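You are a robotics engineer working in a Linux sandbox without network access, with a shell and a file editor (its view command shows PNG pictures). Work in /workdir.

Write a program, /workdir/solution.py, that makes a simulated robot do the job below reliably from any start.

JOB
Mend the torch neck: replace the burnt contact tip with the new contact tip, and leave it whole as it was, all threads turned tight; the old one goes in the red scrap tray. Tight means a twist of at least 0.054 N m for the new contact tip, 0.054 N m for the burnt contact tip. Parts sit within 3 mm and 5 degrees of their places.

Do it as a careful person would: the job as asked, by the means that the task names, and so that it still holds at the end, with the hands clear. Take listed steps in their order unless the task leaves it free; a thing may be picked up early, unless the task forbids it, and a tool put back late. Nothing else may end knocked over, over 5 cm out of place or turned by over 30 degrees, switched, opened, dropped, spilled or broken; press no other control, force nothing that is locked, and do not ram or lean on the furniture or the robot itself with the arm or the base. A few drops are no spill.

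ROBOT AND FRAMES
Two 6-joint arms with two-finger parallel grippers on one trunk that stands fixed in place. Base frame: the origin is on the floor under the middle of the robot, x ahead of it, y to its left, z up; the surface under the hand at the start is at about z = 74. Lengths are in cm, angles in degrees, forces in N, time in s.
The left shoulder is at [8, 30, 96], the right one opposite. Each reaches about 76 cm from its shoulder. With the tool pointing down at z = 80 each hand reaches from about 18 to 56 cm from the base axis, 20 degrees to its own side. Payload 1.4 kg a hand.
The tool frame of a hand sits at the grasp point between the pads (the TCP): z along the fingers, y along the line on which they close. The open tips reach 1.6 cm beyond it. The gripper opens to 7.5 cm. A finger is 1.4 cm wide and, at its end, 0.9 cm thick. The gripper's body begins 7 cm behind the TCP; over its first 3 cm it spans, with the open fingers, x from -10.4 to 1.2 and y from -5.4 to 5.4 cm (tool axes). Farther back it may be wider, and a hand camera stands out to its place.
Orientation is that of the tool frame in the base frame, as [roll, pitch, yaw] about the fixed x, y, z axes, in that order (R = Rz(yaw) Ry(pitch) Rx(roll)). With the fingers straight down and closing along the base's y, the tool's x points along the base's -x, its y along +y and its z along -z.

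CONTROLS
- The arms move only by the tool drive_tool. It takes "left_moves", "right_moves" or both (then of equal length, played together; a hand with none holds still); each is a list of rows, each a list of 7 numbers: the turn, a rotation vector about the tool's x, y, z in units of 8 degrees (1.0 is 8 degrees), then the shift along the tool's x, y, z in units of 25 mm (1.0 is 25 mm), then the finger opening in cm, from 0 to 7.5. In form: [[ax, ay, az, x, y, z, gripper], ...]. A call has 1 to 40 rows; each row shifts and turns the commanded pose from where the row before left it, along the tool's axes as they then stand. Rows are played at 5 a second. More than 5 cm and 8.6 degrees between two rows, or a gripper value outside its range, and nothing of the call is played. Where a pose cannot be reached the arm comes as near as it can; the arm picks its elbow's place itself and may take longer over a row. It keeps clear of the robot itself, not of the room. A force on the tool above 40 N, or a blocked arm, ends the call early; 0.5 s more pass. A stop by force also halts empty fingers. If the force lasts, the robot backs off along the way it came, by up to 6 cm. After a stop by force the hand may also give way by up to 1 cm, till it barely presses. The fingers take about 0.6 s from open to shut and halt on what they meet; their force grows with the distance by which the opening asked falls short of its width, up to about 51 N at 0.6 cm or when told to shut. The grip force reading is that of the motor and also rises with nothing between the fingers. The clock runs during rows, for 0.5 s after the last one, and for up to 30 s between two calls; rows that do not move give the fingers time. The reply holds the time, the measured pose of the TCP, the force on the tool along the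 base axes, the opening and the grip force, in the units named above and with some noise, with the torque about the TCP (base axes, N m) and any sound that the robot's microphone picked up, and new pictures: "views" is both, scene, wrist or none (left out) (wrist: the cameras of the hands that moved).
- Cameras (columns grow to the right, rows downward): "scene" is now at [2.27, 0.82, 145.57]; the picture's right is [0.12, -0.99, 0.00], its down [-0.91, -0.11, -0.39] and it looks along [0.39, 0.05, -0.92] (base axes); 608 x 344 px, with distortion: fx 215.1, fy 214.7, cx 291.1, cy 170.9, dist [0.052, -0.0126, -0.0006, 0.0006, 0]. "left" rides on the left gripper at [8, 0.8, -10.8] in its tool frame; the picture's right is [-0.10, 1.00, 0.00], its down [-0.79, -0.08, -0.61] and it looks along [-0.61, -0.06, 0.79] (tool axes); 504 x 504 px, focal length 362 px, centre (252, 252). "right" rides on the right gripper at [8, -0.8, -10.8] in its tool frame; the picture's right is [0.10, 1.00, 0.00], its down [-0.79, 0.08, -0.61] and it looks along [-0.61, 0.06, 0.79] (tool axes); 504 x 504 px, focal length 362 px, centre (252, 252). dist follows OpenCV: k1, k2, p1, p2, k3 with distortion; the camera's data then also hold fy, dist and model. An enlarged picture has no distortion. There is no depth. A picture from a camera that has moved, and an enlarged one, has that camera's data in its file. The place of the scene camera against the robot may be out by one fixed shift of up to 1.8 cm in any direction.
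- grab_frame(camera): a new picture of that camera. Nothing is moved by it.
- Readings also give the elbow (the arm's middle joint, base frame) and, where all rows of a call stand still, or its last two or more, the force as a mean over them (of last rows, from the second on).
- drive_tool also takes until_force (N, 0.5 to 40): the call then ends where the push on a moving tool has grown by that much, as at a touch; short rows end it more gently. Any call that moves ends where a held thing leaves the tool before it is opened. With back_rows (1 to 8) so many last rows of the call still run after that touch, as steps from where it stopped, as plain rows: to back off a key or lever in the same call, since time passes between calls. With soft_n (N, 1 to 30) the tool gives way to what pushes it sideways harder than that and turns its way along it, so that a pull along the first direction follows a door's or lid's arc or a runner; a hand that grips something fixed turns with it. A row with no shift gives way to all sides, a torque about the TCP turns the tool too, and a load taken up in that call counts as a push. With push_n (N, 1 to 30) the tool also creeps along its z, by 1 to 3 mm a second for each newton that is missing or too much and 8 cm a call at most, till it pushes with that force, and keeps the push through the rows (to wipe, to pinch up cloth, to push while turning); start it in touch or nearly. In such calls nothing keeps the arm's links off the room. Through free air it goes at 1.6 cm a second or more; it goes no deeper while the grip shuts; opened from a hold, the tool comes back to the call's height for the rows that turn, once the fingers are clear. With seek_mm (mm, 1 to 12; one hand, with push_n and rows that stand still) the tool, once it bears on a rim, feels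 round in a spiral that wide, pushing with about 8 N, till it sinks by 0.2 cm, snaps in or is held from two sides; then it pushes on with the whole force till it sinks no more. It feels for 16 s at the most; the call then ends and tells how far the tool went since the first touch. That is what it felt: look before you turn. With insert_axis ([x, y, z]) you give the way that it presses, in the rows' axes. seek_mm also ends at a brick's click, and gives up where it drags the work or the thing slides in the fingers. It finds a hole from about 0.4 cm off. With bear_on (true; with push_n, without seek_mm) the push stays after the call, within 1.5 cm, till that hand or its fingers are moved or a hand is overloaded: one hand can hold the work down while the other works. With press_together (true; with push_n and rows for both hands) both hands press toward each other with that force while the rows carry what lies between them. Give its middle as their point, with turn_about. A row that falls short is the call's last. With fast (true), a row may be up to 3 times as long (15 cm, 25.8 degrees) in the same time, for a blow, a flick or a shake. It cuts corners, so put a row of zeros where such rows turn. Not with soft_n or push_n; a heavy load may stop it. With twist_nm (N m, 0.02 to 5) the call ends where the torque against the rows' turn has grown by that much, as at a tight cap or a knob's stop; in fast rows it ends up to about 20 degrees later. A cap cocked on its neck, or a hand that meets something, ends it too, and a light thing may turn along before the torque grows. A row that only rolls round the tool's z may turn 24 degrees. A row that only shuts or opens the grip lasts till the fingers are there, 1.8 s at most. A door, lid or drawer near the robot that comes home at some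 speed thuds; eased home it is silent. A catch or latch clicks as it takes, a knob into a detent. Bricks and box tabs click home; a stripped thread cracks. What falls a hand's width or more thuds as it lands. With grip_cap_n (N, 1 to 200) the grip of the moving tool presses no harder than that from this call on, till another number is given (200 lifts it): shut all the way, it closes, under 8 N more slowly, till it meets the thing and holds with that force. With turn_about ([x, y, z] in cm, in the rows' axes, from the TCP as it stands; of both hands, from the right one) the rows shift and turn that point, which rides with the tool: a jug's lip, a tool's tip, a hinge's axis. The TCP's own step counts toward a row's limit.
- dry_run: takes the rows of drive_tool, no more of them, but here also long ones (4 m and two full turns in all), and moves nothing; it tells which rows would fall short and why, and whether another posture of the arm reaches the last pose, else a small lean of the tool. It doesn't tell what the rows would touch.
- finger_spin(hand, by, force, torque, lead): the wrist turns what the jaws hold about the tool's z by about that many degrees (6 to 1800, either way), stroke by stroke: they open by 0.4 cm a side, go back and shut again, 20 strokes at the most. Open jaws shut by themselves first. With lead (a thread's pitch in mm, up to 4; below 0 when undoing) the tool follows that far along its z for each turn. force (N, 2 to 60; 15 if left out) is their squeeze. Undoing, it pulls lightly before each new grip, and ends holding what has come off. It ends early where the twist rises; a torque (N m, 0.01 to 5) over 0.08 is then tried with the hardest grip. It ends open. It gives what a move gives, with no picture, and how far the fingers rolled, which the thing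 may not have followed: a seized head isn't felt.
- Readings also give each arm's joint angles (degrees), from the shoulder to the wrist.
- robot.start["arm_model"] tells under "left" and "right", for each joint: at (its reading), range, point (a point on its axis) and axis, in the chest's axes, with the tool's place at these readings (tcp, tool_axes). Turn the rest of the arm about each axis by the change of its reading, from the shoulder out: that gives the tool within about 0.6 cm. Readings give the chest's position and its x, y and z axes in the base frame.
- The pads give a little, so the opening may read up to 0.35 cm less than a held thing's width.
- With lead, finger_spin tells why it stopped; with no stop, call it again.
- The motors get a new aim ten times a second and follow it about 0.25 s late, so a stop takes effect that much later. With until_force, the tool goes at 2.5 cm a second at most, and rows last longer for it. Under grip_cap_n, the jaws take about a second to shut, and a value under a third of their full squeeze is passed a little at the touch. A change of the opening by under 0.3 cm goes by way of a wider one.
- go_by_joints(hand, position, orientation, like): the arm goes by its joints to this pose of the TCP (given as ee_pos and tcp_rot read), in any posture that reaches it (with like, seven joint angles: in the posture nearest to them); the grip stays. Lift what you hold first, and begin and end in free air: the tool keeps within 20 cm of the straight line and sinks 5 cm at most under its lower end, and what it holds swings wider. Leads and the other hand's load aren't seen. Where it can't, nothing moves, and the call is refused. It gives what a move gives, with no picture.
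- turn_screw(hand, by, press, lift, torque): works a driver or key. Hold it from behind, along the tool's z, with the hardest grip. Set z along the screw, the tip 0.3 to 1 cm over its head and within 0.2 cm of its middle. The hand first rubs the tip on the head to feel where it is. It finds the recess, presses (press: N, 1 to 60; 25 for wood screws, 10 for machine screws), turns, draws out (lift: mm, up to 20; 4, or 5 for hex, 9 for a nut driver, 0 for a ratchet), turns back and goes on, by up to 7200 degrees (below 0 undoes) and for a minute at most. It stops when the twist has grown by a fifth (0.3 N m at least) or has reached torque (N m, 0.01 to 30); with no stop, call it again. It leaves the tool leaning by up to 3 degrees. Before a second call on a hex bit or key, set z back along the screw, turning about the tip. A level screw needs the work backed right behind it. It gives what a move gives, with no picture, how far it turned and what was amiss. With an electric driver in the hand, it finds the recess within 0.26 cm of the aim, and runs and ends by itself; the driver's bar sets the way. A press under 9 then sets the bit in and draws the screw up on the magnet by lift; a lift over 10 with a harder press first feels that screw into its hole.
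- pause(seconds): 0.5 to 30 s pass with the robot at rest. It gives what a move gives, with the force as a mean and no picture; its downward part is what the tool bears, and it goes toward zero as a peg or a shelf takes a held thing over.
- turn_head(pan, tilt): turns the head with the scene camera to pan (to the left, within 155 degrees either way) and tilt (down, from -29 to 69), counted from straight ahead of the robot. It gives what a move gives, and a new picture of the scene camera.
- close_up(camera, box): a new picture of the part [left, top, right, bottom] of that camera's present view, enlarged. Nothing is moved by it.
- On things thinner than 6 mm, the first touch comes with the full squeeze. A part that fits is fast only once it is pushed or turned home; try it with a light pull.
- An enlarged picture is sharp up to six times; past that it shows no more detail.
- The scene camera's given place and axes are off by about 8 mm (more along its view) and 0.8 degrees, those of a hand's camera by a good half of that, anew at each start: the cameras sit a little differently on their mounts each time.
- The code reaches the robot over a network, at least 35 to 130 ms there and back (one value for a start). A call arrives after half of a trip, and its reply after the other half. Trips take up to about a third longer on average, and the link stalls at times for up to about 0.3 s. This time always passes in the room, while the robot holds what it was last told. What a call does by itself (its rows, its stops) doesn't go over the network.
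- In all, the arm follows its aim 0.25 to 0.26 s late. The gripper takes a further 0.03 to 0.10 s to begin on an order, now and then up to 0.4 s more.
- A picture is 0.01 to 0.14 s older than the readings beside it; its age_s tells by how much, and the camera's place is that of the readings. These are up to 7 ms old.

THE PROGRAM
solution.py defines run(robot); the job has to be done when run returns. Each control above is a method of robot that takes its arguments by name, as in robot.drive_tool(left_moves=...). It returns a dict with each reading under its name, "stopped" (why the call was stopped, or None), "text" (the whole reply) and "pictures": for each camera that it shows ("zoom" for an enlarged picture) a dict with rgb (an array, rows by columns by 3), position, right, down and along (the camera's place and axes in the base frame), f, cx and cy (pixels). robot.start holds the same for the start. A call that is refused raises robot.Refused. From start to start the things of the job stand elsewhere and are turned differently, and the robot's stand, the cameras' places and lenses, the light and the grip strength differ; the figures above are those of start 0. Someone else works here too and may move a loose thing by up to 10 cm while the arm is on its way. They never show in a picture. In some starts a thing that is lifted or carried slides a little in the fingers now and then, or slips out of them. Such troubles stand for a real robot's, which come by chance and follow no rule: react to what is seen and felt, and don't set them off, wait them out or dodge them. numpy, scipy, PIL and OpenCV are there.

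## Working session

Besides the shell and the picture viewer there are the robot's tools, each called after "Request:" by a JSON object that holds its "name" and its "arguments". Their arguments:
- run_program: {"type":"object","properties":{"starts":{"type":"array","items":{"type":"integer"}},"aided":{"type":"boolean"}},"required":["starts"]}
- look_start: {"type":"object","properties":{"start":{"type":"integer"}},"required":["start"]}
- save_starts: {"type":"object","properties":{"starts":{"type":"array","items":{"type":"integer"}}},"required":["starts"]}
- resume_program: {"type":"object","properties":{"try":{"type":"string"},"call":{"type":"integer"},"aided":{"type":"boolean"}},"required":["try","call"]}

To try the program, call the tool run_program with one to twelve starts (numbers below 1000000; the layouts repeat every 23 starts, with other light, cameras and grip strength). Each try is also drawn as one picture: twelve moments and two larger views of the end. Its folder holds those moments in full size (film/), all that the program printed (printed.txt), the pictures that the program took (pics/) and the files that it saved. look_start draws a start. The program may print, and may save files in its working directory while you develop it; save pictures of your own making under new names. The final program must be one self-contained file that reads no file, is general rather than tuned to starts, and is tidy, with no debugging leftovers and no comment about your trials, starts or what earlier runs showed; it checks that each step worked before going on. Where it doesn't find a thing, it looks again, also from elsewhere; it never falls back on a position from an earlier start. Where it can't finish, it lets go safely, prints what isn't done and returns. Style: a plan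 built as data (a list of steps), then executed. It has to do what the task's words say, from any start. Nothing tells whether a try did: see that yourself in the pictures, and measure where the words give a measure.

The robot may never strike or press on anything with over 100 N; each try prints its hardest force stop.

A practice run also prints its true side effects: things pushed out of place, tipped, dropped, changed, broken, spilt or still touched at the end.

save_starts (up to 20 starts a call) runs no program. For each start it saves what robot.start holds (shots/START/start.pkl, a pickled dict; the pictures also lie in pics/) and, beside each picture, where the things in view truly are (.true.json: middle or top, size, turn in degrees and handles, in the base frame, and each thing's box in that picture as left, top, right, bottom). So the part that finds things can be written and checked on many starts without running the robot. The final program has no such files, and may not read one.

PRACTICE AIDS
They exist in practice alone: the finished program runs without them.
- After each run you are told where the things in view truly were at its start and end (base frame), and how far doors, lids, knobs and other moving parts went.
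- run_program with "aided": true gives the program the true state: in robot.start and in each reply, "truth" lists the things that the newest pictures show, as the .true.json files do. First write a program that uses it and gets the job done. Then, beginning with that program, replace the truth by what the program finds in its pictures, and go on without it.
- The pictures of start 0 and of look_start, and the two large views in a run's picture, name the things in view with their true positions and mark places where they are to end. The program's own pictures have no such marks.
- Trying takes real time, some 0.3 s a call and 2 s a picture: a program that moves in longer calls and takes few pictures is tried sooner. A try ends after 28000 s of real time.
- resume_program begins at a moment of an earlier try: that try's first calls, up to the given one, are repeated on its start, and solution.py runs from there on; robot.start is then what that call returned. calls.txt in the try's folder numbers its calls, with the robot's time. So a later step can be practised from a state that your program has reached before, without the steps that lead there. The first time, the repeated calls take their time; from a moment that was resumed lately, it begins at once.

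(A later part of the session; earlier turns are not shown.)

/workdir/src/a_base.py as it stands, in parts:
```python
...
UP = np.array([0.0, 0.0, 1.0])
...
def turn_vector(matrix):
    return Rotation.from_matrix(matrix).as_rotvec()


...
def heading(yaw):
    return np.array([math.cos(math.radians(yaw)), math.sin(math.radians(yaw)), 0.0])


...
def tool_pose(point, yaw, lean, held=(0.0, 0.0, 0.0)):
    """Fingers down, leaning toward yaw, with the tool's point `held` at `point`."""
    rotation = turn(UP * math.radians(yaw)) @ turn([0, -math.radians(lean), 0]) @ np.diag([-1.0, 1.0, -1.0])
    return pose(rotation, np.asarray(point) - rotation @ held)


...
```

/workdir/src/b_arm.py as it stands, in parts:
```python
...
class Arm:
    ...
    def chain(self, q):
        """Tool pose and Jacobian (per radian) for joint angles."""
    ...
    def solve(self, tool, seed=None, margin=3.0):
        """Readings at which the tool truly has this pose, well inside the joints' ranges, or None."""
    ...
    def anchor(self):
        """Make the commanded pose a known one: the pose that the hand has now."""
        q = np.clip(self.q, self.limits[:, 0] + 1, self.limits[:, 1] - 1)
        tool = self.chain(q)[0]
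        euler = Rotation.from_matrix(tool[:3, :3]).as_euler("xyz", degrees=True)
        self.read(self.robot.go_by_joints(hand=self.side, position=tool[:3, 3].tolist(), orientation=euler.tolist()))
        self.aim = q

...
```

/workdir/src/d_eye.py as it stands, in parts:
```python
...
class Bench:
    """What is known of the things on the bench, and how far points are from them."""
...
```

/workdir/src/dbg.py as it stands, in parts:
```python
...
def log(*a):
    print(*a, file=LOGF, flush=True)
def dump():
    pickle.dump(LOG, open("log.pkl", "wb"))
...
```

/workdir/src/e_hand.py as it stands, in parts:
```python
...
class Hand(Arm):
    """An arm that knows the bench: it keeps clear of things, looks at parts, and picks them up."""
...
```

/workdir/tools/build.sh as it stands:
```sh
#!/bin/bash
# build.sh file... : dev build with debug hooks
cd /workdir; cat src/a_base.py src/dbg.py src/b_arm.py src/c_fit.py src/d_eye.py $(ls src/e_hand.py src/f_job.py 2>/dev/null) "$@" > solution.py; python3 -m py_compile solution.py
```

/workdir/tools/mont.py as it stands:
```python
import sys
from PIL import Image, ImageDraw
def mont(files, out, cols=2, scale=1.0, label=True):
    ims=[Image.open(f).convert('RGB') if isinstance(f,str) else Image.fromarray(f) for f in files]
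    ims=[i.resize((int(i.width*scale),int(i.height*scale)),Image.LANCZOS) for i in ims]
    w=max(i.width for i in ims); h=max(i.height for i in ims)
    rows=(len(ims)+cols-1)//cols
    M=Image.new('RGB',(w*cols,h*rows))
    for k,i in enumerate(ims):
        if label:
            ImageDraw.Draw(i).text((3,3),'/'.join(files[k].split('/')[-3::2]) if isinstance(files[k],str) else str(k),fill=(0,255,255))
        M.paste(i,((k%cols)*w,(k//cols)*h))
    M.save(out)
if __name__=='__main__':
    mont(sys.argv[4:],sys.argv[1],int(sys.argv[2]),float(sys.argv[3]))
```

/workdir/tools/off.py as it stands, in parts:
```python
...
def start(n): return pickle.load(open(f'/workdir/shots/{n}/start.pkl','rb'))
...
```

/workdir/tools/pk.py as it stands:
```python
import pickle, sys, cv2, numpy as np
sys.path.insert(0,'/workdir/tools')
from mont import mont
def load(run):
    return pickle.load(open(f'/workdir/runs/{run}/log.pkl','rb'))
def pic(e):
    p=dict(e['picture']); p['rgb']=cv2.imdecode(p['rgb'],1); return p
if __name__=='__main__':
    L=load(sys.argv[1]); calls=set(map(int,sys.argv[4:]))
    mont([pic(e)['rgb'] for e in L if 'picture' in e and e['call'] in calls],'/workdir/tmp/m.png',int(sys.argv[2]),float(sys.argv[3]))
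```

```bash
cd /workdir; f(){ cut -c1-190 runs/027_start$1/log.txt | grep -v -E "settle|calibrate|tray t|pull|stroke t|overview" ; }; f 23 | awk '/STEP name=start the new/{p=1} p' | head -120
```

```text
#193 t372 STEP name=start the new tip in its thread
#195 t380 survey name=nozzle place=(array([ 33.99, -10.12,  74.  ]), array([0., 0., 1.]), np.float64(0.85))
#195 t380 survey name=new tip place=(array([ 61.67, -17.27,  74.  ]), array([0., 0., 1.]), np.float64(0.63))
#195 t380 grip name=new tip hand=right yaw=-15 lean=45 cost=3.52
#198 t391 TROUBLE what=the new tip is not where it seemed to be
#205 t405 survey name=nozzle place=(array([ 33.99, -10.12,  74.  ]), array([0., 0., 1.]), np.float64(0.85))
#205 t405 survey name=new tip place=(array([ 36.74, -11.45,  74.59]), array([-0.87,  0.5 ,  0.  ]), np.float64(0.56))
#205 t405 STEP name=start the new tip in its thread
#206 t405 survey name=nozzle place=(array([ 34.  , -10.12,  74.  ]), array([0., 0., 1.]), np.float64(0.85))
#206 t405 survey name=new tip place=(array([ 33.05, -10.05,  74.59]), array([ 0.98, -0.21,  0.  ]), np.float64(0.56))
#206 t405 TROUBLE what=there is no way to grip the new tip where it is
#209 t410 survey name=nozzle place=(array([ 33.98, -10.12,  74.  ]), array([0., 0., 1.]), np.float64(0.85))
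#209 t410 survey name=new tip place=(array([ 36.74, -11.45,  74.59]), array([-0.87,  0.5 ,  0.  ]), np.float64(0.56))
#209 t410 STEP name=start the new tip in its thread
#210 t410 survey name=nozzle place=(array([ 33.99, -10.12,  74.  ]), array([0., 0., 1.]), np.float64(0.85))
#210 t410 survey name=new tip place=(array([33.27, -9.5 , 74.59]), array([ 0.87, -0.5 ,  0.  ]), np.float64(0.56))
#210 t410 grip name=new tip hand=right yaw=-62 lean=-28 cost=7.19
#213 t420 TROUBLE what=the new tip is not where it seemed to be
#217 t425 TROUBLE what=a place is out of the right arm's reach
#217 t425 STEP name=start the new tip in its thread
#219 t430 survey name=nozzle place=(array([ 33.98, -10.11,  74.  ]), array([0., 0., 1.]), np.float64(0.85))
#219 t430 survey name=new tip place=(array([ 36.73, -11.44,  74.59]), array([-0.87,  0.5 ,  0.  ]), np.float64(0.56))
#219 t430 TROUBLE what=there is no way to grip the new tip where it is
#222 t434 survey name=nozzle place=(array([ 33.99, -10.12,  74.  ]), array([0., 0., 1.]), np.float64(0.85))
#222 t434 survey name=new tip place=(array([ 36.74, -11.45,  74.59]), array([-0.87,  0.5 ,  0.  ]), np.float64(0.56))
#222 t434 STEP name=start the new tip in its thread
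#223 t434 survey name=nozzle place=(array([ 33.98, -10.12,  74.  ]), array([0., 0., 1.]), np.float64(0.85))
#223 t434 survey name=new tip place=(array([ 36.73, -11.44,  74.59]), array([-0.87,  0.5 ,  0.  ]), np.float64(0.56))
#223 t434 TROUBLE what=there is no way to grip the new tip where it is
#226 t439 survey name=nozzle place=(array([ 33.99, -10.12,  74.  ]), array([0., 0., 1.]), np.float64(0.85))
#226 t439 survey name=new tip place=(array([ 36.74, -11.45,  74.59]), array([-0.87,  0.5 ,  0.  ]), np.float64(0.56))
#226 t439 STEP name=start the new tip in its thread
#227 t439 survey name=nozzle place=(array([ 33.99, -10.12,  74.  ]), array([0., 0., 1.]), np.float64(0.85))
#227 t439 survey name=new tip place=None
#230 t447 sight TIP q0.83 s0.91 room [51.96 -7.48 73.8 ] [-0.2 -0.1] tool [-15.71   5.07  19.25] [ 0.9 -0.4]
#230 t447 grip name=new tip hand=right yaw=0 lean=15 cost=0.62
#234 t456 sight TIP q0.80 s0.91 room [51.62 -7.26 73.89] [0.3 0.1] tool [ 0.41  0.22 10.76] [-14.5  -0.4]
#237 t460 sight TIP q0.87 s0.93 room [51.67 -7.27 73.89] [0.2 0.1] tool [ 0.52 -0.04  6.69] [-14.8   0.1]
#239 t463 sight TIP q0.90 s0.93 room [51.7  -7.27 73.84] [0.4 0.2] tool [ 0.52 -0.    3.23] [-15.1   0.1]
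#242   TRUE new contact tip [52.3, -8.4, 77.8] tilt 1 yaw -7.0
#243   TRUE new contact tip [50.8, -9.1, 82.4] tilt 2 yaw -7.0
#244 t472 sight TIP q0.79 s0.87 room [50.06 -8.04 80.2 ] [ 1.4 -0. ] tool [0.44 0.03 3.28] [-14.6  -0.7]
#245   TRUE new contact tip [44.9, -8.4, 91.7] tilt 1 yaw 58.0
#247 t478 sight TIP q0.77 s0.89 room [44.2  -7.58 89.47] [0.7 0.7] tool [0.45 0.04 3.28] [-14.7  -0.7]
#248 t478 sight MOUTH q0.79 s0.86 room [44.24 -7.32 84.46] [-0.  -0.2] tool [ 1.42 -0.01  8.2 ] [-13.9   0. ]
#250   TRUE new contact tip [44.8, -8.2, 90.2] tilt 2 yaw 62.0
#252   TRUE new contact tip [45.0, -8.2, 90.3] tilt 1 yaw 64.0
#253   TRUE new contact tip [45.0, -8.3, 89.7] tilt 1 yaw 58.0
#254 t487 touch foot=[ 0.02 -0.1   3.02] force=[ 1.3  0.2 -0.2]
#255 !! drive_tool None ['the right tool went since the first touch: [0.03, -0.01, -0.01]']
#256 t505 seek foot=[0.09 0.03 3.03] force=[-1.1  0.9  3. ]
#257   TRUE new contact tip [45.2, -8.2, 89.7] tilt 1 yaw -62.0
#257 t511 turned foot=[ 0.38 -0.23  3.01] force=[-0.7 -0.4  0. ]
#258   TRUE new contact tip [45.2, -8.2, 90.3] tilt 1 yaw -62.0
#259   TRUE new contact tip [45.2, -8.2, 91.9] tilt 1 yaw -62.0
#260   TRUE new contact tip [44.6, -7.9, 91.5] tilt 1 yaw 58.0
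#261 t520 sight TIP q0.68 s0.86 room [43.95 -6.98 89.29] [-0.6  0. ] tool [0.45 0.01 3.29] [-14.9  -0.1]
#262 t520 sight MOUTH q0.79 s0.87 room [44.2  -7.21 84.43] [-0.1 -0.2] tool [ 1.92 -0.18  7.93] [-14.7  -0.7]
#264   TRUE new contact tip [44.8, -8.0, 90.3] tilt 1 yaw 61.0
#265   TRUE new contact tip [45.0, -8.2, 90.3] tilt 0 yaw 62.0
#266   TRUE new contact tip [44.9, -8.4, 89.7] tilt 0 yaw 58.0
#267 t528 touch foot=[-0.04 -0.19  3.03] force=[-0.1  0.2 -0.8]
#268   TRUE new contact tip [44.9, -8.4, 89.7] tilt 2 yaw 57.0
#268 !! drive_tool None ['the right tool went since the first touch: [0.03, -0.01, -0.01]']
#269 t546 seek foot=[ 0.06 -0.15  3.03] force=[0.3 0.  1.9]
#270   TRUE new contact tip [45.3, -8.1, 89.7] tilt 1 yaw -62.0
#270 t552 turned foot=[ 0.53 -0.25  3.03] force=[0.4 0.5 2.3]
#271   TRUE new contact tip [45.2, -8.2, 90.2] tilt 1 yaw -62.0
#272   TRUE new contact tip [45.2, -8.2, 90.8] tilt 1 yaw -62.0
#273   TRUE new contact tip [45.0, -8.3, 91.9] tilt 0 yaw -62.0
#274   TRUE new contact tip [44.6, -8.1, 91.1] tilt 1 yaw 58.0
#275 t562 sight TIP q0.72 s0.86 room [43.87 -7.12 88.91] [0.6 0.1] tool [0.46 0.02 3.28] [-14.8  -0.3]
#276 t562 sight MOUTH q0.80 s0.86 room [44.18 -7.16 84.45] [-0.1 -0.2] tool [ 1.64 -0.31  7.58] [-14.5   0.4]
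#278   TRUE new contact tip [44.8, -8.2, 90.5] tilt 1 yaw 62.0
#279   TRUE new contact tip [44.8, -8.2, 89.7] tilt 1 yaw 58.0
#280 t568 touch foot=[-0.08 -0.06  3.03] force=[0.2 0.4 0.1]
#281 !! drive_tool None ['the right tool went since the first touch: [0.03, 0.0, -0.01]']
#282 t586 seek foot=[ 0.06 -0.03  3.02] force=[ 0.1 -0.9  2.3]
#283   TRUE new contact tip [45.2, -8.0, 89.7] tilt 1 yaw -63.0
#283 t592 turned foot=[ 0.48 -0.13  3.02] force=[0.6 1.3 2.4]
#284   TRUE new contact tip [45.2, -8.0, 90.2] tilt 0 yaw -63.0
#285   TRUE new contact tip [45.2, -8.0, 90.7] tilt 0 yaw -63.0
#286   TRUE new contact tip [45.2, -8.0, 92.1] tilt 1 yaw -63.0
#287   TRUE new contact tip [44.8, -7.9, 91.6] tilt 0 yaw 58.0
#287 t602 TROUBLE what=the new tip does not take the thread
#290   TRUE new contact tip [44.7, -7.9, 92.0] tilt 0 yaw 58.0
#291   TRUE new contact tip [44.8, -7.9, 92.6] tilt 0 yaw 58.0
#292   TRUE new contact tip [44.9, -7.9, 95.4] tilt 1 yaw 58.0
#292 t610 put_down point=[33.21 -2.38 74.  ] way=(44.076361642618075, 14.972629695222494) bare=5.75
#293   TRUE new contact tip [33.6, -3.5, 79.6] tilt 1 yaw 11.0
#294 t614 sight TIP q0.77 s0.87 room [33.02 -2.6  77.52] [0.7 0.4] tool [0.46 0.02 3.28] [-15.   -0.2]
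#296   TRUE new contact tip [33.7, -3.5, 76.7] tilt 1 yaw 12.0
#297   TRUE new contact tip [33.5, -3.6, 76.1] tilt 1 yaw 12.0
#297 t620 down rest=[-0.27 -0.29 -0.01] force=[-1.8 -1.   7.2]
```

```bash
cd /workdir; f(){ cut -c1-190 runs/027_start$1/log.txt | grep -v -E "settle|calibrate|tray t|stroke t|overview" ; }; echo 36; f 36 | grep -v pull | grep -E "put_down|grip name|down rest"; f 36 | grep -v pull| awk '/STEP name=start the new/{p=1} p' | head -34; echo 33; f 33 | awk '/STEP name=push the noz/{p=1} p' | sed -n '8,60p'
```

```text
36
#34 t48 grip name=nozzle hand=right yaw=0 lean=15 cost=1.16
#56 t84 put_down point=[ 31.18 -13.03  74.  ] way=(108.6800121179908, 14.78568506105224) bare=5.944573879241943
#201 t413 STEP name=start the new tip in its thread
#203 t420 survey name=nozzle place=(array([ 34.5 , -24.76,  75.24]), array([-0.31,  0.95,  0.  ]), np.float64(0.82))
#203 t420 survey name=new tip place=None
#217 t454 TROUBLE what=the new tip is not to be seen
#224 t467 survey name=nozzle place=(array([ 34.5 , -24.76,  75.24]), array([-0.31,  0.95,  0.  ]), np.float64(0.82))
#224 t467 survey name=new tip place=None
#224 t467 STEP name=start the new tip in its thread
#225 t467 survey name=nozzle place=(array([ 34.5 , -24.75,  75.24]), array([-0.31,  0.95,  0.  ]), np.float64(0.82))
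#225 t467 survey name=new tip place=None
#239 t502 TROUBLE what=the new tip is not to be seen
#246 t515 survey name=nozzle place=(array([ 34.5 , -24.75,  75.24]), array([-0.31,  0.95,  0.  ]), np.float64(0.82))
#246 t515 survey name=new tip place=None
#246 t515 STEP name=start the new tip in its thread
#247 t515 survey name=nozzle place=(array([ 34.5 , -24.75,  75.24]), array([-0.31,  0.95,  0.  ]), np.float64(0.82))
#247 t515 survey name=new tip place=None
#261 t550 TROUBLE what=the new tip is not to be seen
#268 t562 survey name=nozzle place=(array([ 34.5 , -24.74,  75.24]), array([-0.31,  0.95,  0.  ]), np.float64(0.82))
#268 t562 survey name=new tip place=None
#268 t562 STEP name=start the new tip in its thread
#269 t562 survey name=nozzle place=(array([ 34.5 , -24.75,  75.24]), array([-0.31,  0.95,  0.  ]), np.float64(0.82))
#269 t562 survey name=new tip place=None
#283 t598 TROUBLE what=the new tip is not to be seen
#290 t610 survey name=nozzle place=(array([ 34.5 , -24.75,  75.24]), array([-0.31,  0.95,  0.  ]), np.float64(0.82))
#290 t610 survey name=new tip place=None
#290 t610 STEP name=start the new tip in its thread
#291 t610 survey name=nozzle place=(array([ 34.5 , -24.75,  75.24]), array([-0.31,  0.95,  0.  ]), np.float64(0.82))
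#291 t610 survey name=new tip place=None
#305 t645 TROUBLE what=the new tip is not to be seen
#312 t658 survey name=nozzle place=(array([ 34.5 , -24.75,  75.24]), array([-0.31,  0.95,  0.  ]), np.float64(0.82))
#312 t658 survey name=new tip place=None
#312 t658 STEP name=start the new tip in its thread
#313 t658 survey name=nozzle place=(array([ 34.49, -24.75,  75.24]), array([-0.31,  0.95,  0.  ]), np.float64(0.82))
#313 t658 survey name=new tip place=None
#327 t693 TROUBLE what=the new tip is not to be seen
33
#344   TRUE gas nozzle [35.6, -6.5, 84.0] tilt 1 yaw -104.0
#345 t804 sight NOZZLE q0.92 s0.88 room [33.98 -6.2  80.66] [0.5 0.3] tool [ 0.6  -0.01  3.16] [-14.2  -0. ]
#346   TRUE gas nozzle [43.6, -12.6, 95.6] tilt 1 yaw -118.0
#348 t811 sight NOZZLE q0.91 s0.83 room [ 42.08 -12.28  92.04] [0.8 0. ] tool [ 0.61 -0.    3.16] [-14.3  -0.1]
#349 t811 sight HOLDER q0.79 s0.69 room [ 42.23 -12.34  84.46] [0.4 0.2] tool [ 2.29 -0.16 10.56] [-14.    0.3]
#350   TRUE gas nozzle [43.6, -12.8, 91.4] tilt 1 yaw -118.0
#351   TRUE gas nozzle [43.5, -12.8, 91.1] tilt 1 yaw -118.0
#351 t817 push foot=[-0.33 -0.19  2.97] force=[-0.2 -0.9  5.9]
#352 t818 push foot=[-0.32 -0.18  2.95] force=[-0.3  0.5  7.5]
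#353 t819 push foot=[-0.3  -0.17  2.92] force=[ 0.6 -0.3 10.9]
#354 t820 push foot=[-0.3  -0.13  2.9 ] force=[-0.9 -1.  12.9]
#355 t821 push foot=[-0.29 -0.15  2.86] force=[-0.9 -0.4 12.9]
#356 t822 push foot=[-0.29 -0.15  2.8 ] force=[-2.5 -0.1 15.3]
#357 t823 push foot=[-0.28 -0.15  2.76] force=[-2.4 -0.4 17.6]
#358 t824 push foot=[-0.27 -0.14  2.75] force=[-2.7 -0.3 17.5]
#359 t825 push foot=[-0.26 -0.14  2.72] force=[-3.3 -1.7 19.6]
#360 t826 push foot=[-0.23 -0.13  2.68] force=[-3.4 -0.7 22.4]
#361 t828 push foot=[-0.22 -0.13  2.66] force=[-3.8 -1.8 21.9]
#362 t829 push foot=[-0.22 -0.13  2.6 ] force=[-4.  -1.7 24. ]
#363 t830 push foot=[-0.21 -0.13  2.57] force=[-6.4 -2.  25.4]
#364 t831 push foot=[-0.21 -0.13  2.54] force=[-6.2 -2.1 27.3]
#365 t832 push foot=[-0.21 -0.14  2.37] force=[-7.  -2.7 28.4]
#367   TRUE gas nozzle [43.4, -12.8, 91.4] tilt 2 yaw -118.0
#367 t834 pull aim=0.6 rose=0.61 force=[ 0.4 -0.7 -3. ]
#368   TRUE gas nozzle [43.4, -12.8, 91.9] tilt 1 yaw -118.0
#368 t836 pull aim=1.2 rose=1.18 force=[ 1.2  1.1 -1.8]
#369   TRUE gas nozzle [43.2, -12.9, 96.2] tilt 1 yaw -118.0
#369 t839 TROUBLE what=the nozzle does not snap on
#372   TRUE gas nozzle [43.1, -13.0, 96.8] tilt 0 yaw -118.0
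#372 t843 pull aim=0.6 rose=0.68 force=[-3.9 -1.3 -2. ]
#373 t844 STEP name=push the nozzle back on
#374 t844 sight NOZZLE q0.92 s0.85 room [ 41.59 -12.68  93.3 ] [-0.4 -0.2] tool [ 0.6  -0.    3.16] [-14.2  -0.1]
#375   TRUE gas nozzle [43.7, -12.8, 95.3] tilt 1 yaw -118.0
#377 t848 sight NOZZLE q0.91 s0.83 room [ 42.17 -12.54  91.74] [1.  0.5] tool [ 0.6  -0.    3.16] [-14.2  -0.1]
#378 t848 sight HOLDER q0.78 s0.69 room [ 42.2  -12.36  84.44] [0.5 0.2] tool [ 2.18  0.16 10.29] [-13.6  -0.1]
#381   TRUE gas nozzle [43.6, -12.9, 91.3] tilt 1 yaw -118.0
#382   TRUE gas nozzle [43.6, -12.9, 91.1] tilt 1 yaw -118.0
#382 t856 push foot=[-0.19 -0.26  2.97] force=[0.4 0.  6.6]
#383 t858 push foot=[-0.18 -0.26  2.98] force=[-0.2 -0.3  9.9]
#384 t858 push foot=[-0.18 -0.24  2.95] force=[ 0.3 -0.5 12.1]
#385 t860 push foot=[-0.18 -0.23  2.92] force=[ 0.5 -0.8 13.5]
#386 t861 push foot=[-0.17 -0.21  2.86] force=[-1.  -1.  14.5]
#387 t862 push foot=[-0.17 -0.21  2.83] force=[-1.4 -2.  15.6]
#388 t863 push foot=[-0.17 -0.18  2.79] force=[-1.6 -2.4 16.9]
#389 t864 push foot=[-0.15 -0.2   2.76] force=[-2.3 -1.7 18.6]
#390 t865 push foot=[-0.15 -0.16  2.71] force=[-2.  -2.3 19.7]
#391 t866 push foot=[-0.13 -0.16  2.69] force=[-3.4 -2.3 22.2]
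#392 t867 push foot=[-0.14 -0.16  2.64] force=[-4.9 -3.7 23.3]
#393 t868 push foot=[-0.12 -0.14  2.6 ] force=[-5.7 -2.7 24.2]
#394 t869 push foot=[-0.11 -0.12  2.56] force=[-4.7 -2.5 25.6]
#395   TRUE gas nozzle [43.8, -12.7, 87.9] tilt 0 yaw -118.0
#395 !! drive_tool None ['heard: snap']
#395 t870 push foot=[ 0.04  0.08 -0.46] force=[-1.5 -0.6 15.6]
```

```bash
cd /workdir; f(){ cut -c1-190 runs/027_start$1/log.txt | grep -v -E "settle|calibrate|tray t|stroke t|overview" ; }; f 36 | sed -n '24,52p'; echo 38;  f 38 | awk '/touch/{p=1} p' | head -28; echo 24; f 24 | awk '/STEP name=put the b/{p=1} p' | head -8; for s in 34 37; do echo $s; f $s | grep -B4 -m2 "out of reach" | cut -c1-600;  grep -m2 "!!.*reach" runs/027_start$s/log.txt; done
```

```text
#52 t77 pull aim=1.8 rose=0.42 force=[  0.4  -0.4 -14. ]
#53   TRUE gas nozzle [39.7, -8.1, 90.1] tilt 1 yaw -90.0
#53 !! drive_tool None ['heard: pop']
#53 t79 pull aim=2.4 rose=2.26 force=[ 0.1  0.  -1.9]
#54   TRUE gas nozzle [39.7, -8.1, 90.3] tilt 1 yaw -90.0
#55   TRUE gas nozzle [39.7, -8.1, 96.0] tilt 1 yaw -90.0
#56 t84 sight NOZZLE q0.92 s0.91 room [38.24 -9.87 92.51] [0.9 0.4] tool [ 0.63 -0.02  3.32] [-14.6   0.1]
#56 t84 put_down point=[ 31.18 -13.03  74.  ] way=(108.6800121179908, 14.78568506105224) bare=5.944573879241943
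#57   TRUE gas nozzle [35.2, -19.9, 75.3] tilt 90 yaw 24.0
#57 !! drive_tool stopped in row 27 (right hand): the held thing left the tool; the commanded pose is now the measured one ['stopped in row 27 (right hand): the held thing left the tool; the
#57 t98 TROUBLE what=the right arm stopped: stopped in row 27 (right hand): the held thing left the tool; the commanded pose is now the measured one
#67 t115 survey name=nozzle place=(array([ 34.5 , -24.76,  75.24]), array([-0.31,  0.95,  0.  ]), np.float64(0.82))
#67 t115 survey name=new tip place=None
#67 t115 STEP name=unscrew the burnt tip
#71 t124 sight HOLDER q0.86 s0.67 room [38.55 -9.87 84.41] [ 0.4 -0.2] tool [2.13 0.29 9.22] [-14.9  -0.8]
#72 t128 strokes lean=15 low=-59.809235623955296 high=60.19076437604471
#78 t140 pull aim=0.6 rose=0.07 force=[ -1.3   0.  -10.1]
#87 t161 pull aim=0.6 rose=0.06 force=[ -1.4   0.1 -10.2]
#96 t181 pull aim=0.6 rose=0.09 force=[ -1.5   0.1 -10.2]
#103   TRUE burnt contact tip [39.9, -8.0, 89.1] tilt 0 yaw 28.0
#105 t202 pull aim=0.6 rose=0.06 force=[ 1.1  0.2 -9.2]
#114 t222 pull aim=0.6 rose=0.08 force=[-1.2 -0.7 -9.5]
#123 t243 pull aim=0.6 rose=0.07 force=[-0.1  0.5 -9.4]
#132 t264 pull aim=0.6 rose=0.07 force=[ -1.6   0.1 -10.5]
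#141 t284 pull aim=0.6 rose=0.08 force=[-0.9 -0.5 -9.4]
#148   TRUE burnt contact tip [39.9, -8.0, 89.3] tilt 0 yaw -95.0
#150 t305 pull aim=0.6 rose=0.1 force=[ -1.7   0.5 -11. ]
#160 t327 pull aim=0.6 rose=0.07 force=[-1.9 -0.8 -7.5]
#170 t349 pull aim=0.6 rose=0.07 force=[ -1.1  -0.2 -10.2]
38
#219 t431 touch foot=[0.11 0.05 3.12] force=[-0.8  0.3 -0.7]
#220   TRUE new contact tip [44.9, -13.0, 89.4] tilt 0 yaw -61.0
#220 !! drive_tool None ['the right tool went since the first touch: [-0.07, 0.0, -0.04]']
#221 t450 seek foot=[-0.04  0.25  2.83] force=[1.5 0.3 0.6]
#222 t456 turned foot=[0.65 0.   2.66] force=[ 2.8  1.7 -0.5]
#223 t458 pull aim=0.6 rose=0.05 force=[ 2.5 -0.4 -6.7]
#228 t463 sight TIP q0.82 s0.94 room [ 43.88 -14.4   87.19] [ 0.3 -0.2] tool [ 1.43 -0.13  6.65] [-41.1   4. ]
#229 t463 sight HOLDER q0.79 s0.88 room [ 43.77 -14.34  84.38] [ 0.6 -0.3] tool [ 3.53 -0.34  8.52] [-41.3   4. ]
#229 t463 height name=new tip height=2.7399758260681013 plain=[ 0.61 -0.09  2.79]
#229 t463 TROUBLE what=the new tip did not stay in the holder
#235 t472 sight TIP q0.84 s0.93 room [ 43.08 -14.19  87.36] [-0.5 -0. ] tool [-1.93 -0.12  8.6 ] [-13.8   0.5]
#237 t478 survey name=nozzle place=(array([ 32.53, -15.02,  74.  ]), array([0., 0., 1.]), np.float64(0.89))
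#237 t478 STEP name=screw the new tip tight
#241 t486 sight HOLDER q0.82 s0.71 room [ 43.25 -14.66  84.41] [-0.2  0.2] tool [ 2.38 -0.29  9.18] [-14.9   1. ]
#242 t489 strokes lean=15 low=-59.86656101913074 high=60.13343898086926
#259   TRUE new contact tip [44.9, -13.0, 89.2] tilt 0 yaw 177.0
#293   TRUE new contact tip [44.9, -13.0, 89.0] tilt 0 yaw -81.0
#337 t749 sight TIP q0.83 s0.90 room [ 43.18 -14.5   86.78] [-0.2  0.5] tool [ 0.74 -0.21  2.73] [-15.5   0.7]
#338 t749 sight HOLDER q0.80 s0.76 room [ 43.19 -14.39  84.38] [-0.2 -0.3] tool [ 1.27 -0.22  5.08] [-14.7   0.7]
#338 t749 height name=new tip height=2.3659166813816457 plain=[-0.08 -0.19  2.38]
#341 t755 STEP name=push the nozzle back on
#343 t760 survey name=nozzle place=(array([ 32.53, -15.03,  74.  ]), array([0., 0., 1.]), np.float64(0.9))
#343 t760 grip name=nozzle hand=right yaw=-15 lean=15 cost=0.08
#347 t769 sight NOZZLE q0.93 s1.00 room [ 32.92 -14.62  74.2 ] [-0.4 -0.1] tool [-0.05  0.27 10.84] [-13.9  -0. ]
#350 t773 sight NOZZLE q0.92 s0.92 room [ 32.88 -14.42  74.18] [-0.3 -0.2] tool [0.76 0.02 6.77] [-14.8  -0. ]
#352 t776 sight NOZZLE q0.91 s0.92 room [ 32.91 -14.26  74.17] [-0.4 -0.1] tool [0.28 0.15 3.17] [-14.2  -0.2]
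#356 t781 sight NOZZLE q0.93 s0.93 room [ 32.94 -14.28  74.16] [-0.2 -0.2] tool [ 0.6  -0.04  3.2 ] [-14.9   0.4]
#359   TRUE gas nozzle [34.2, -13.5, 79.5] tilt 2 yaw -38.0
24
#194 t390 STEP name=put the burnt tip in the scrap tray
#195   TRUE burnt contact tip [34.9, 15.6, 85.7] tilt 0 yaw -17.0
#196 t394 TROUBLE what=a place is out of the right arm's reach
#199   TRUE burnt contact tip [34.9, 15.5, 88.6] tilt 1 yaw -17.0
#199 t399 STEP name=put the burnt tip in the scrap tray
#199 t399 TROUBLE what=a place is out of the right arm's reach
#201 t402 TROUBLE what=a place is out of the right arm's reach
#201 t402 STEP name=put the burnt tip in the scrap tray
34
#176 t350 pull aim=1.2 rose=1.09 force=[ 0.5 -0.6 -1.6]
#177   TRUE burnt contact tip [34.7, 7.2, 92.7] tilt 1 yaw -87.0
#177 t352 STEP name=put the burnt tip in the scrap tray
#178   TRUE burnt contact tip [25.8, 25.7, 87.2] tilt 0 yaw -116.0
#178 !! drive_tool None ["left hand out of reach, approached as far as the arm can: row 12 (row 12: the arm would meet the robot's body; short by 1.5 cm and 2.0 degrees)"]
#178 t355 TROUBLE what=the left arm stopped: out of reach
#178 !! drive_tool None ["left hand out of reach, approached as far as the arm can: row 12 (row 12: the arm would meet the robot's body; short by 1.5 cm and 2.0 degrees)"]
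#182 !! drive_tool None ["left hand out of reach, approached as far as the arm can: row 1 (row 1: the arm would meet the robot's body; short by 0.6 cm and 1.0 degrees)"]
37
#352 t772 survey name=nozzle place=(array([30.34, 19.07, 74.  ]), array([0., 0., 1.]), np.float64(0.87))
#352 t772 grip name=nozzle hand=left yaw=0 lean=15 cost=0.0
#356 t781 sight NOZZLE q0.93 s0.99 room [29.47 19.44 73.96] [ 0.2 -0.3] tool [ 1.19 -0.14 10.83] [-14.5  -0.2]
#359 t785 sight NOZZLE q0.91 s0.94 room [29.39 19.42 73.97] [ 0.3 -0.3] tool [ 0.31 -0.13  6.56] [-14.6  -0.1]
#360 !! drive_tool None ["left hand out of reach, approached as far as the arm can: row 7 (row 7: the arm would meet the robot's body; short by 0.4 cm and 0.0 degrees)"]
#360 t788 TROUBLE what=the left arm stopped: out of reach
#360 !! drive_tool None ["left hand out of reach, approached as far as the arm can: row 7 (row 7: the arm would meet the robot's body; short by 0.4 cm and 0.0 degrees)"]
#376 !! drive_tool None ["left hand out of reach, approached as far as the arm can: row 7 (row 7: the arm would meet the robot's body; short by 0.4 cm and 0.0 degrees)"]
```

```bash
cd /workdir; python - <<'E'
import sys;sys.path.insert(0,'tools')
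from pk import *
import cv2
ims=[]
for r,i in (('027_start36',1),('027_start23',1)):
    L=load(r)
    E=[e for e in L if e['kind']=='overview']
    ims.append(pic(E[i])['rgb'])
cv2.imwrite('tmp/m.png',np.hstack([cv2.resize(i[:340],(608,340)) for i in ims])[...,::-1])
E
```

```text
(no output)
```

View /workdir/tmp/m.png

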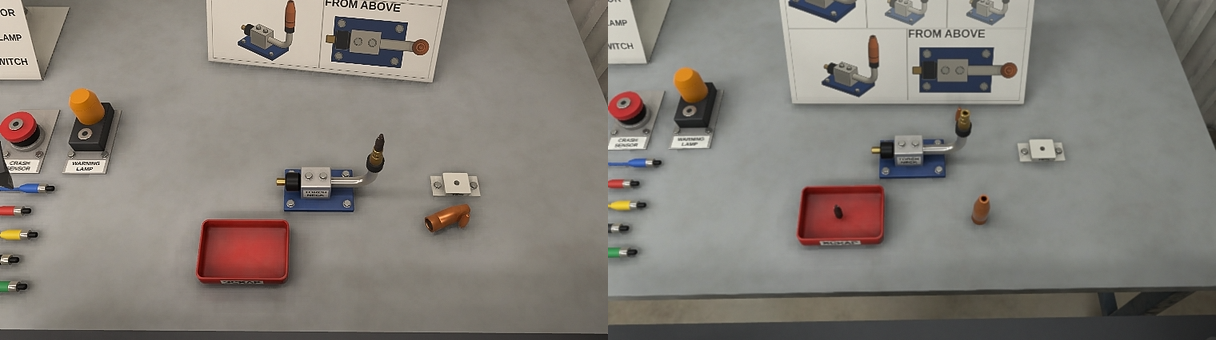

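```bash
cd /workdir; python - <<'E'
import sys;sys.path.insert(0,'tools')
from pk import *
import numpy as np
for r,cs in (('027_start34',(178,182)),('027_start37',(359,360)),('027_start36',(55,57)),('027_start24',(195,197,198,199))):
    L=load(r)
    for e in L:
        if e['kind']=='call' and e['call'] in cs:
            s='left' if 'left_moves' in e['args'] or e['args'].get('hand')=='left' else 'right'
            R=e['reply'];print(r,e['call'],e['name'],len(e['args'].get(s+'_moves',[])),R[s+'_ee_pos'],R[s+'_tcp_rot'],R[s+'_joint angles'],R[s+'_elbow'],R[s+'_force'],R[s+'_opening'])
import pickle
S=pickle.load(open('shots/0/start.pkl','rb'));print(S['arm_model']['left'])
E
grep -E "calibrate \[|sight NOZZLE" runs/027_start38/log.txt | head -14 | cut -c1-170
```

```text
027_start34 178 drive_tool 16 [25.5, 25.67, 87.97] [-179.6, 15.9, 172.7] [12.3, -17.6, 0.0, 142.0, 39.8, 91.0, 4.8] [0.28, 31.24, 121.41] [0.9, -1.0, -0.3] 1.0
027_start34 182 drive_tool 6 [24.53, 25.93, 89.28] [-179.9, 14.6, 171.6] [12.3, -19.9, 0.0, 140.2, 45.1, 90.9, 3.8] [-0.59, 31.53, 120.95] [0.4, -0.2, 1.3] 1.0
027_start37 360 drive_tool 10 [28.83, 18.94, 77.9] [180.0, 17.8, 157.0] [26.0, 10.1, 0.0, 145.6, 6.5, 91.0, 2.9] [11.75, 26.75, 121.95] [0.3, 0.7, 0.7] 4.65
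027_start36 55 drive_tool 14 [39.63, -8.53, 95.84] [178.5, 11.8, -148.0] [31.9, 27.2, 0.0, 74.8, 66.2, 88.5, -0.1] [17.89, -22.74, 119.49] [0.1, -0.2, -1.2] 2.45
027_start36 57 drive_tool 27 [32.52, -11.91, 80.83] [176.8, 15.6, -71.0] [33.5, 23.3, 0.0, 116.5, 39.4, 74.1, -75.8] [16.39, -23.05, 120.27] [0.5, 0.6, 1.2] 0.02
027_start24 195 drive_tool 16 [35.02, 14.88, 86.2] [-178.6, 19.5, -124.2] [57.6, 58.0, 0.0, 45.0, 57.6, 92.0, 1.7] [19.05, -9.62, 110.07] [0.4, 0.0, -0.6] 1.06
027_start24 197 pause 0 [35.02, 14.87, 86.21] [-178.6, 19.5, -124.2] [57.6, 58.0, 0.0, 45.1, 57.6, 92.0, 1.7] [19.05, -9.62, 110.07] [0.7, 0.3, -0.2] 1.06
027_start24 198 go_by_joints 0 [34.98, 14.89, 86.2] [-178.6, 19.4, -124.2] [57.6, 58.0, 0.0, 45.1, 57.6, 92.0, 1.7] [19.05, -9.62, 110.07] [0.0, -0.2, 0.8] 1.06
027_start24 199 drive_tool 9 [34.98, 14.71, 89.04] [-178.6, 19.0, -124.2] [57.5, 59.0, 0.0, 36.5, 65.5, 92.0, 1.6] [19.63, -9.25, 109.75] [0.4, 1.3, 0.2] 1.06
{'at': [0.04, 26.28, 0.0, 92.82, 60.75, 89.24, -0.75], 'range': [[-148.0, 173.0], [-88.0, 118.0], [0.0, 0.0], [2.0, 175.0], [-88.0, 88.0], [2.0, 178.0], [-118.0, 118.0]], 'point': [[6.0, 30.0, -4.09], [8.0, 30.0, 0.0], [8.0, 30.0, 0.0], [19.69, 29.99, 23.67], [44.02, 29.97, 16.99], [47.98, 29.97, 9.6], [44.04, 29.92, 6.07]], 'axis': [[0.0, 0.0, -1.0], [0.0007, 1.0, 0.0], [0.0, 0.0, 0.0], [0.0007, 1.0, 0.0], [0.0007, 1.0, 0.0], [1.0, -0.0007, 0.0025], [-0.0025, 0.0133, 0.9999]], 'slides': [False, False, False, False, False, False, False], 'tcp': [39.68, 29.81, -7.05], 'tool_axes': [[-0.9999, 0.0138, -0.0027], [0.0138, 0.9998, -0.0133], [0.0025, -0.0133, -0.9999]]}
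#12 t18 sight NOZZLE q0.92 s0.88 room [ 43.98 -14.14  83.12] [3.9 0.3] tool [-0.96 -0.31 14.88] [-22.4  -0.8]
calibrate [ -0.98   0.3    0.21  -3.92  -3.59   1.02   0.19   0.11  -0.21   1.23  -0.9   -1.69   0.85  -0.12 -10.91  -0.4   -1.79  -0.02] rms 0.56
#17 t23 sight NOZZLE q0.93 s0.86 room [ 43.62 -12.47  84.18] [ 4.2 -0.2] tool [ 0.11  2.17 10.53] [-17.9   1.2]
calibrate [ -0.41   1.01   1.33  -2.9   -0.64   6.78  -1.15  -1.37  -5.09   0.67  -1.19  -0.76   0.22  -0.32 -10.8   -1.91  -1.94  -0.03] rms 17.31
#22 t27 sight NOZZLE q0.90 s0.95 room [ 43.16 -14.22  84.3 ] [0.  0.1] tool [ 0.71 -0.19 10.62] [-24.3   0.5]
calibrate [-0.42  0.29  0.48 -2.48 -0.64  5.6  -1.1  -0.91 -1.45  0.04 -0.96  0.09  0.71 -0.16 -8.73 -2.65 -1.56 -0.01] rms 18.37
#25 t32 sight NOZZLE q0.91 s0.92 room [ 43.63 -14.06  84.14] [-0.5  0.1] tool [ 1.38 -0.07 10.21] [-40.6   0.3]
calibrate [-0.36 -0.03 -0.24 -2.99 -0.19  6.49 -0.21 -0.78 -0.21  0.05 -0.97 -0.07  0.66  0.14 -8.88 -3.05 -1.76  0.06] rms 16.76
#28 t38 sight NOZZLE q0.93 s0.87 room [ 42.82 -15.24  84.62] [-0.5 -1.1] tool [ 0.37 -0.2  10.04] [-13.1   1.4]
calibrate [-0.06 -3.77  0.32 -3.62  0.21  4.34  1.95  0.3   1.53 -0.2  -0.69  0.06  0.59  0.41 -6.36 -2.74 -1.27  0.09] rms 16.82
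#31 t42 sight NOZZLE q0.93 s0.89 room [ 43.05 -14.58  84.43] [-0.3 -0. ] tool [-1.72  0.07 10.37] [-6.9  0.5]
calibrate [-0.05 -4.84  0.65 -3.82  0.24  2.87  2.58  0.57  1.89 -0.23 -0.5   0.    0.55  0.37 -4.83 -2.58 -1.03  0.09] rms 16.55
#34 t47 sight NOZZLE q0.92 s0.92 room [ 43.15 -14.29  84.37] [0.  0.2] tool [-0.09  0.16 10.06] [-15.1  -0.1]
calibrate [-0.05 -4.49  0.6  -3.83  0.23  2.64  2.37  0.5   1.9  -0.23 -0.49 -0.01  0.49  0.36 -4.67 -2.61 -1.06  0.09] rms 15.75
```

```bash
cd /workdir; ls runs/027_start38/pics | head -24 | tr '\n' ' '; cat tools/mont.py | head -20; python - <<'E'
import sys,glob;sys.path.insert(0,'tools')
from pk import *
import cv2
fs=sorted(glob.glob('runs/027_start38/pics/*.png'))[:16]
mont([cv2.imread(f)[...,::-1] for f in fs if cv2.imread(f).shape[0]==504],'tmp/m.png',6,0.42)
E
```

```text
000_left.json 000_left.png 000_right.json 000_right.png 000_scene.json 000_scene.png 001_scene.json 001_scene.png 007_zoom.json 007_zoom.png 011_zoom.json 011_zoom.png 012_zoom.json 012_zoom.png 013_right.json 013_right.png 014_zoom.json 014_zoom.png 017_zoom.json 017_zoom.png 018_zoom.json 018_zoom.png 019_right.json 019_right.png import sys
from PIL import Image, ImageDraw
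def mont(files, out, cols=2, scale=1.0, label=True):
    ims=[Image.open(f).convert('RGB') if isinstance(f,str) else Image.fromarray(f) for f in files]
    ims=[i.resize((int(i.width*scale),int(i.height*scale)),Image.LANCZOS) for i in ims]
    w=max(i.width for i in ims); h=max(i.height for i in ims)
    rows=(len(ims)+cols-1)//cols
    M=Image.new('RGB',(w*cols,h*rows))
    for k,i in enumerate(ims):
        if label:
            ImageDraw.Draw(i).text((3,3),'/'.join(files[k].split('/')[-3::2]) if isinstance(files[k],str) else str(k),fill=(0,255,255))
        M.paste(i,((k%cols)*w,(k//cols)*h))
    M.save(out)
if __name__=='__main__':
    mont(sys.argv[4:],sys.argv[1],int(sys.argv[2]),float(sys.argv[3]))
```

View /workdir/tmp/m.png

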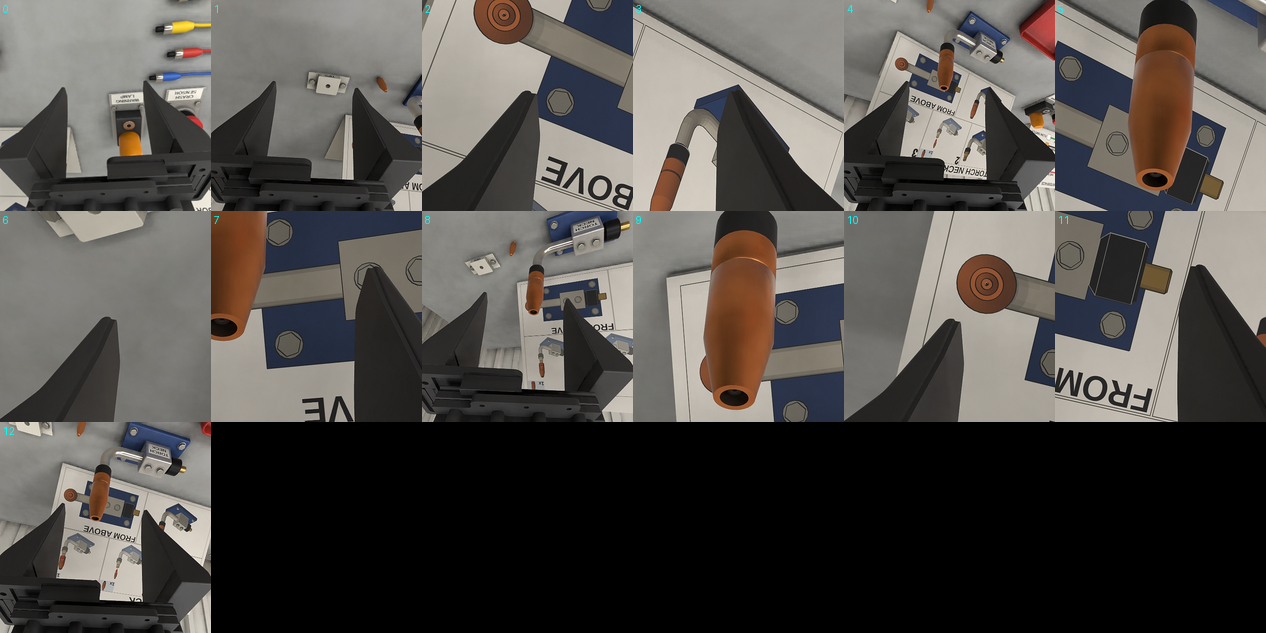

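```bash
cd /workdir; cat > src/x_dry.py <<'E'

def run(robot):
    import re
    out=[]
    for side in ("left","right"):
        h=Hand(robot,side,Bench()); s=1 if side=="right" else -1
        h.anchor(); A=h.chain(h.aim)[0]
        for bearing in (0,25,50,75):
          for z in (75,80,88,97):
            for off,lean in ((0,15),(0,30),(0,50),(0,-28),(45,15),(-45,15),(90,15),(-90,15),(45,45),(-45,45),(0,65)):
                b=bearing*s
                tools=[tool_pose(h.points[0]*[1,1,0]+r*heading(b)+z*UP,b+off,lean) for r in np.linspace(40,10.25,35)]
                if h.solve(tools[0]) is None: continue
                q0=h.solve(tools[0])
                tools=[h.chain(h.aim+(q0-h.aim)*k/5)[0] for k in range(1,5)]+tools
                steps=[np.linalg.inv(a)@c for a,c in zip([A]+tools,tools)]
                rows=[np.r_[np.degrees(turn_vector(t[:3,:3]))/8,t[:3,3]/2.5,3.0].tolist() for t in steps]
                try: r=robot.dry_run(**{side+"_moves":rows})
                except robot.Refused as e: log(side,b,z,off,lean,'refused',e); continue
                out.append(dict(side=side,b=b,z=z,off=off,lean=lean,text=r["text"],tools=tools))
                log(side,b,z,off,lean,r["text"][:260].replace("\n"," | "))
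    pickle.dump(out,open("dry.pkl","wb"))
E
tools/build.sh src/x_dry.py
```

```text
(no output)
```

Request:
{"name": "run_program", "arguments": {"starts": [6], "aided": true}}

```text
start 6: the program ran to its end; ended at 29 s after 322 calls; force stops 0; side effects: none; picture: runs/028_start6/film.png
truly, at the start (base frame, cm): new contact tip middle [49.4, -21.4, 76.1], turned 2.0 degrees; gas nozzle middle [44.9, -13.0, 87.9], turned -90.0 degrees; red scrap tray top [34.4, 6.0, 74.4], turned 90.0 degrees; yellow plug middle [37.0, 40.5, 74.7], turned 0.0 degrees; blue plug middle [44.8, 40.1, 74.7], turned 0.0 degrees; red plug middle [40.9, 42.7, 74.7], turned 0.0 degrees; black plug middle [33.1, 42.1, 74.7], turned 0.0 degrees; green plug middle [29.2, 39.7, 74.7], turned 0.0 degrees; red scrap tray middle [34.4, 6.0, 75.4], turned -90.0 degrees; leaflet middle [74.3, -3.8, 87.3], turned -74.0 degrees
truly, at the end (base frame, cm): new contact tip middle [49.4, -21.4, 76.1], turned 2.0 degrees; gas nozzle middle [44.9, -13.0, 87.9], turned -90.0 degrees; red scrap tray top [34.4, 6.0, 74.4], turned 90.0 degrees; yellow plug middle [37.0, 40.5, 74.7], turned 0.0 degrees; blue plug middle [44.8, 40.1, 74.7], turned 0.0 degrees; red plug middle [40.9, 42.7, 74.7], turned 0.0 degrees; black plug middle [33.1, 42.1, 74.7], turned 0.0 degrees; green plug middle [29.2, 39.7, 74.7], turned 0.0 degrees; red scrap tray middle [34.4, 6.0, 75.4], turned -90.0 degrees; leaflet middle [74.3, -3.8, 87.3], turned -74.0 degrees
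```

```bash
cd /workdir; head -3 runs/028_start6/log.txt | cut -c1-330; python - <<'E'
import pickle,re,numpy as np,collections
D=pickle.load(open('runs/028_start6/dry.pkl','rb'))
T=collections.defaultdict(dict)
for d in D:
    m=re.findall(r"row (\d+): ([^;]*);",d['text'])
    m=[(int(a),b) for a,b in m]
    if m:
        k=m[0][0]; r=40-(k-5)*0.875; w='B' if 'body' in m[0][1] else m[0][1][:12]
        T[(d['side'],d['z'],d['b'])][(d['off'],d['lean'])]='%.0f%s'%(r,w)
    else: T[(d['side'],d['z'],d['b'])][(d['off'],d['lean'])]='ok'
K=((0,15),(0,30),(0,50),(0,-28),(45,15),(-45,15),(90,15),(-90,15),(45,45),(-45,45),(0,65))
print(K)
for k in sorted(T): print(k,[T[k].get(c,'-') for c in K])
E
```

```text
left 0 75 0 15 left hand would fall short: row 24, 25, 26, 27, 28, 29, 30, 31, 32, 33, 34, 35, 36, 37, 38, 39 (row 24: the arm would meet the robot's body; short by 0.3 cm and 0.0 degrees; no clear posture reaches the last pose from here)
left 0 75 0 30 left hand would fall short: row 22, 23, 24, 25, 26, 27, 28, 29, 30, 31, 32, 33, 34, 35, 36, 37, 38, 39 (row 22: the arm would meet the robot's body; short by 0.3 cm and 0.0 degrees; no clear posture reaches the last pose from here)
left 0 75 0 50 left hand would fall short: row 22, 23, 24, 25, 26, 27, 28, 29, 30, 31, 32, 33, 34, 35, 36, 37, 38, 39 (row 22: joint 3 at its end (1 is at the shoulder); short by 0.6 cm and 0.0 degrees; no clear posture reaches the last pose from here)
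((0, 15), (0, 30), (0, 50), (0, -28), (45, 15), (-45, 15), (90, 15), (-90, 15), (45, 45), (-45, 45), (0, 65))
('left', 75, -75) ['40B', '40B', '40B', '-', '40B', '40B', '40B', '41B', '41B', '40B', '40B']
('left', 75, -50) ['29B', '30B', '30B', '-', '36B', '27B', '33B', '31B', '36B', '26B', '40B']
('left', 75, -25) ['24B', '26B', '25joint 3 at i', '-', '25B', '18B', '19B', '21B', '25B', '19B', '36joint 4 at i']
('left', 75, 0) ['23B', '25B', '25joint 3 at i', '-', '21B', '19B', '16B', '16B', '20B', '19B', '36joint 4 at i']
('left', 80, -75) ['40B', '40B', '40B', '-', '40B', '40B', '40B', '40B', '41B', '40B', '40B']
('left', 80, -50) ['25B', '30B', '32B', '-', '20B', '26B', '24B', '30B', '40B', '25B', '30B']
('left', 80, -25) ['17B', '26B', '27B', '-', '16B', '18B', '18B', '20B', '28B', '19B', '30joint 3, 4 a']
('left', 80, 0) ['17B', '25B', '26B', '-', '16B', '16B', '16B', '16B', '22B', '21B', '30joint 3, 4 a']
('left', 88, -75) ['19B', '21B', '25B', '-', '12B', '14B', '15B', '16B', '15B', '15B', '40B']
('left', 88, -50) ['19B', '21B', '22B', '-', '12B', '13B', '13B', '13B', '15B', '15B', '32B']
('left', 88, -25) ['19B', '21B', '20B', '-', '12B', '12B', '13B', '13B', '15B', '15B', '27B']
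('left', 88, 0) ['19B', '21B', '20B', '-', '12B', '12B', '13B', '13B', '15B', '15B', '26joint 3 at i']
('left', 97, -75) ['ok', '16B', '22B', '-', 'ok', 'ok', '11B', '11B', '11joint 4 at i', '11joint 4 at i', '22B']
('left', 97, -50) ['ok', '16B', '22B', '-', 'ok', 'ok', '11B', '11B', '11joint 4 at i', '11joint 4 at i', '22B']
('left', 97, -25) ['ok', '16B', '22B', '-', 'ok', 'ok', '11B', '11B', '11joint 4 at i', '11joint 4 at i', '22B']
('left', 97, 0) ['ok', '16B', '22B', '-', 'ok', 'ok', '11B', '11B', '11joint 4 at i', '11joint 4 at i', '22B']
('right', 75, 0) ['23B', '25B', '25joint 3 at i', '-', '19B', '21B', '16B', '16B', '19B', '20B', '36joint 4 at i']
('right', 75, 25) ['24B', '26B', '25joint 3 at i', '-', '18B', '25B', '21B', '19B', '19B', '25B', '36joint 4 at i']
('right', 75, 50) ['29B', '30B', '30B', '-', '26B', '36B', '31B', '33B', '26B', '36B', '40B']
('right', 75, 75) ['40B', '40B', '40B', '-', '40B', '40B', '41B', '40B', '40B', '41B', '40B']
('right', 80, 0) ['17B', '25B', '26B', '-', '16B', '16B', '16B', '16B', '21B', '22B', '30joint 3, 4 a']
('right', 80, 25) ['17B', '26B', '27B', '-', '18B', '16B', '20B', '18B', '19B', '28B', '30joint 3, 4 a']
('right', 80, 50) ['25B', '30B', '32B', '-', '26B', '20B', '30B', '24B', '25B', '40B', '30B']
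('right', 80, 75) ['40B', '40B', '40B', '-', '40B', '40B', '40B', '40B', '40B', '41B', '40B']
('right', 88, 0) ['19B', '21B', '20B', '-', '12B', '12B', '13B', '13B', '15B', '15B', '26joint 3 at i']
('right', 88, 25) ['19B', '21B', '20B', '-', '12B', '12B', '13B', '13B', '15B', '15B', '27B']
('right', 88, 50) ['19B', '21B', '22B', '-', '13B', '12B', '13B', '13B', '15B', '15B', '32B']
('right', 88, 75) ['19B', '21B', '25B', '-', '14B', '12B', '16B', '15B', '15B', '15B', '40B']
('right', 97, 0) ['ok', '16B', '22B', '-', 'ok', 'ok', '11B', '11B', '11joint 4 at i', '11joint 4 at i', '22B']
('right', 97, 25) ['ok', '16B', '22B', '-', 'ok', 'ok', '11B', '11B', '11joint 4 at i', '11joint 4 at i', '22B']
('right', 97, 50) ['10B', '16B', '22B', '-', 'ok', 'ok', '11B', '11B', '11joint 4 at i', '11joint 4 at i', '22B']
('right', 97, 75) ['ok', '16B', '22B', '-', 'ok', 'ok', '11B', '11B', '11joint 4 at i', '11joint 4 at i', '22B']
```

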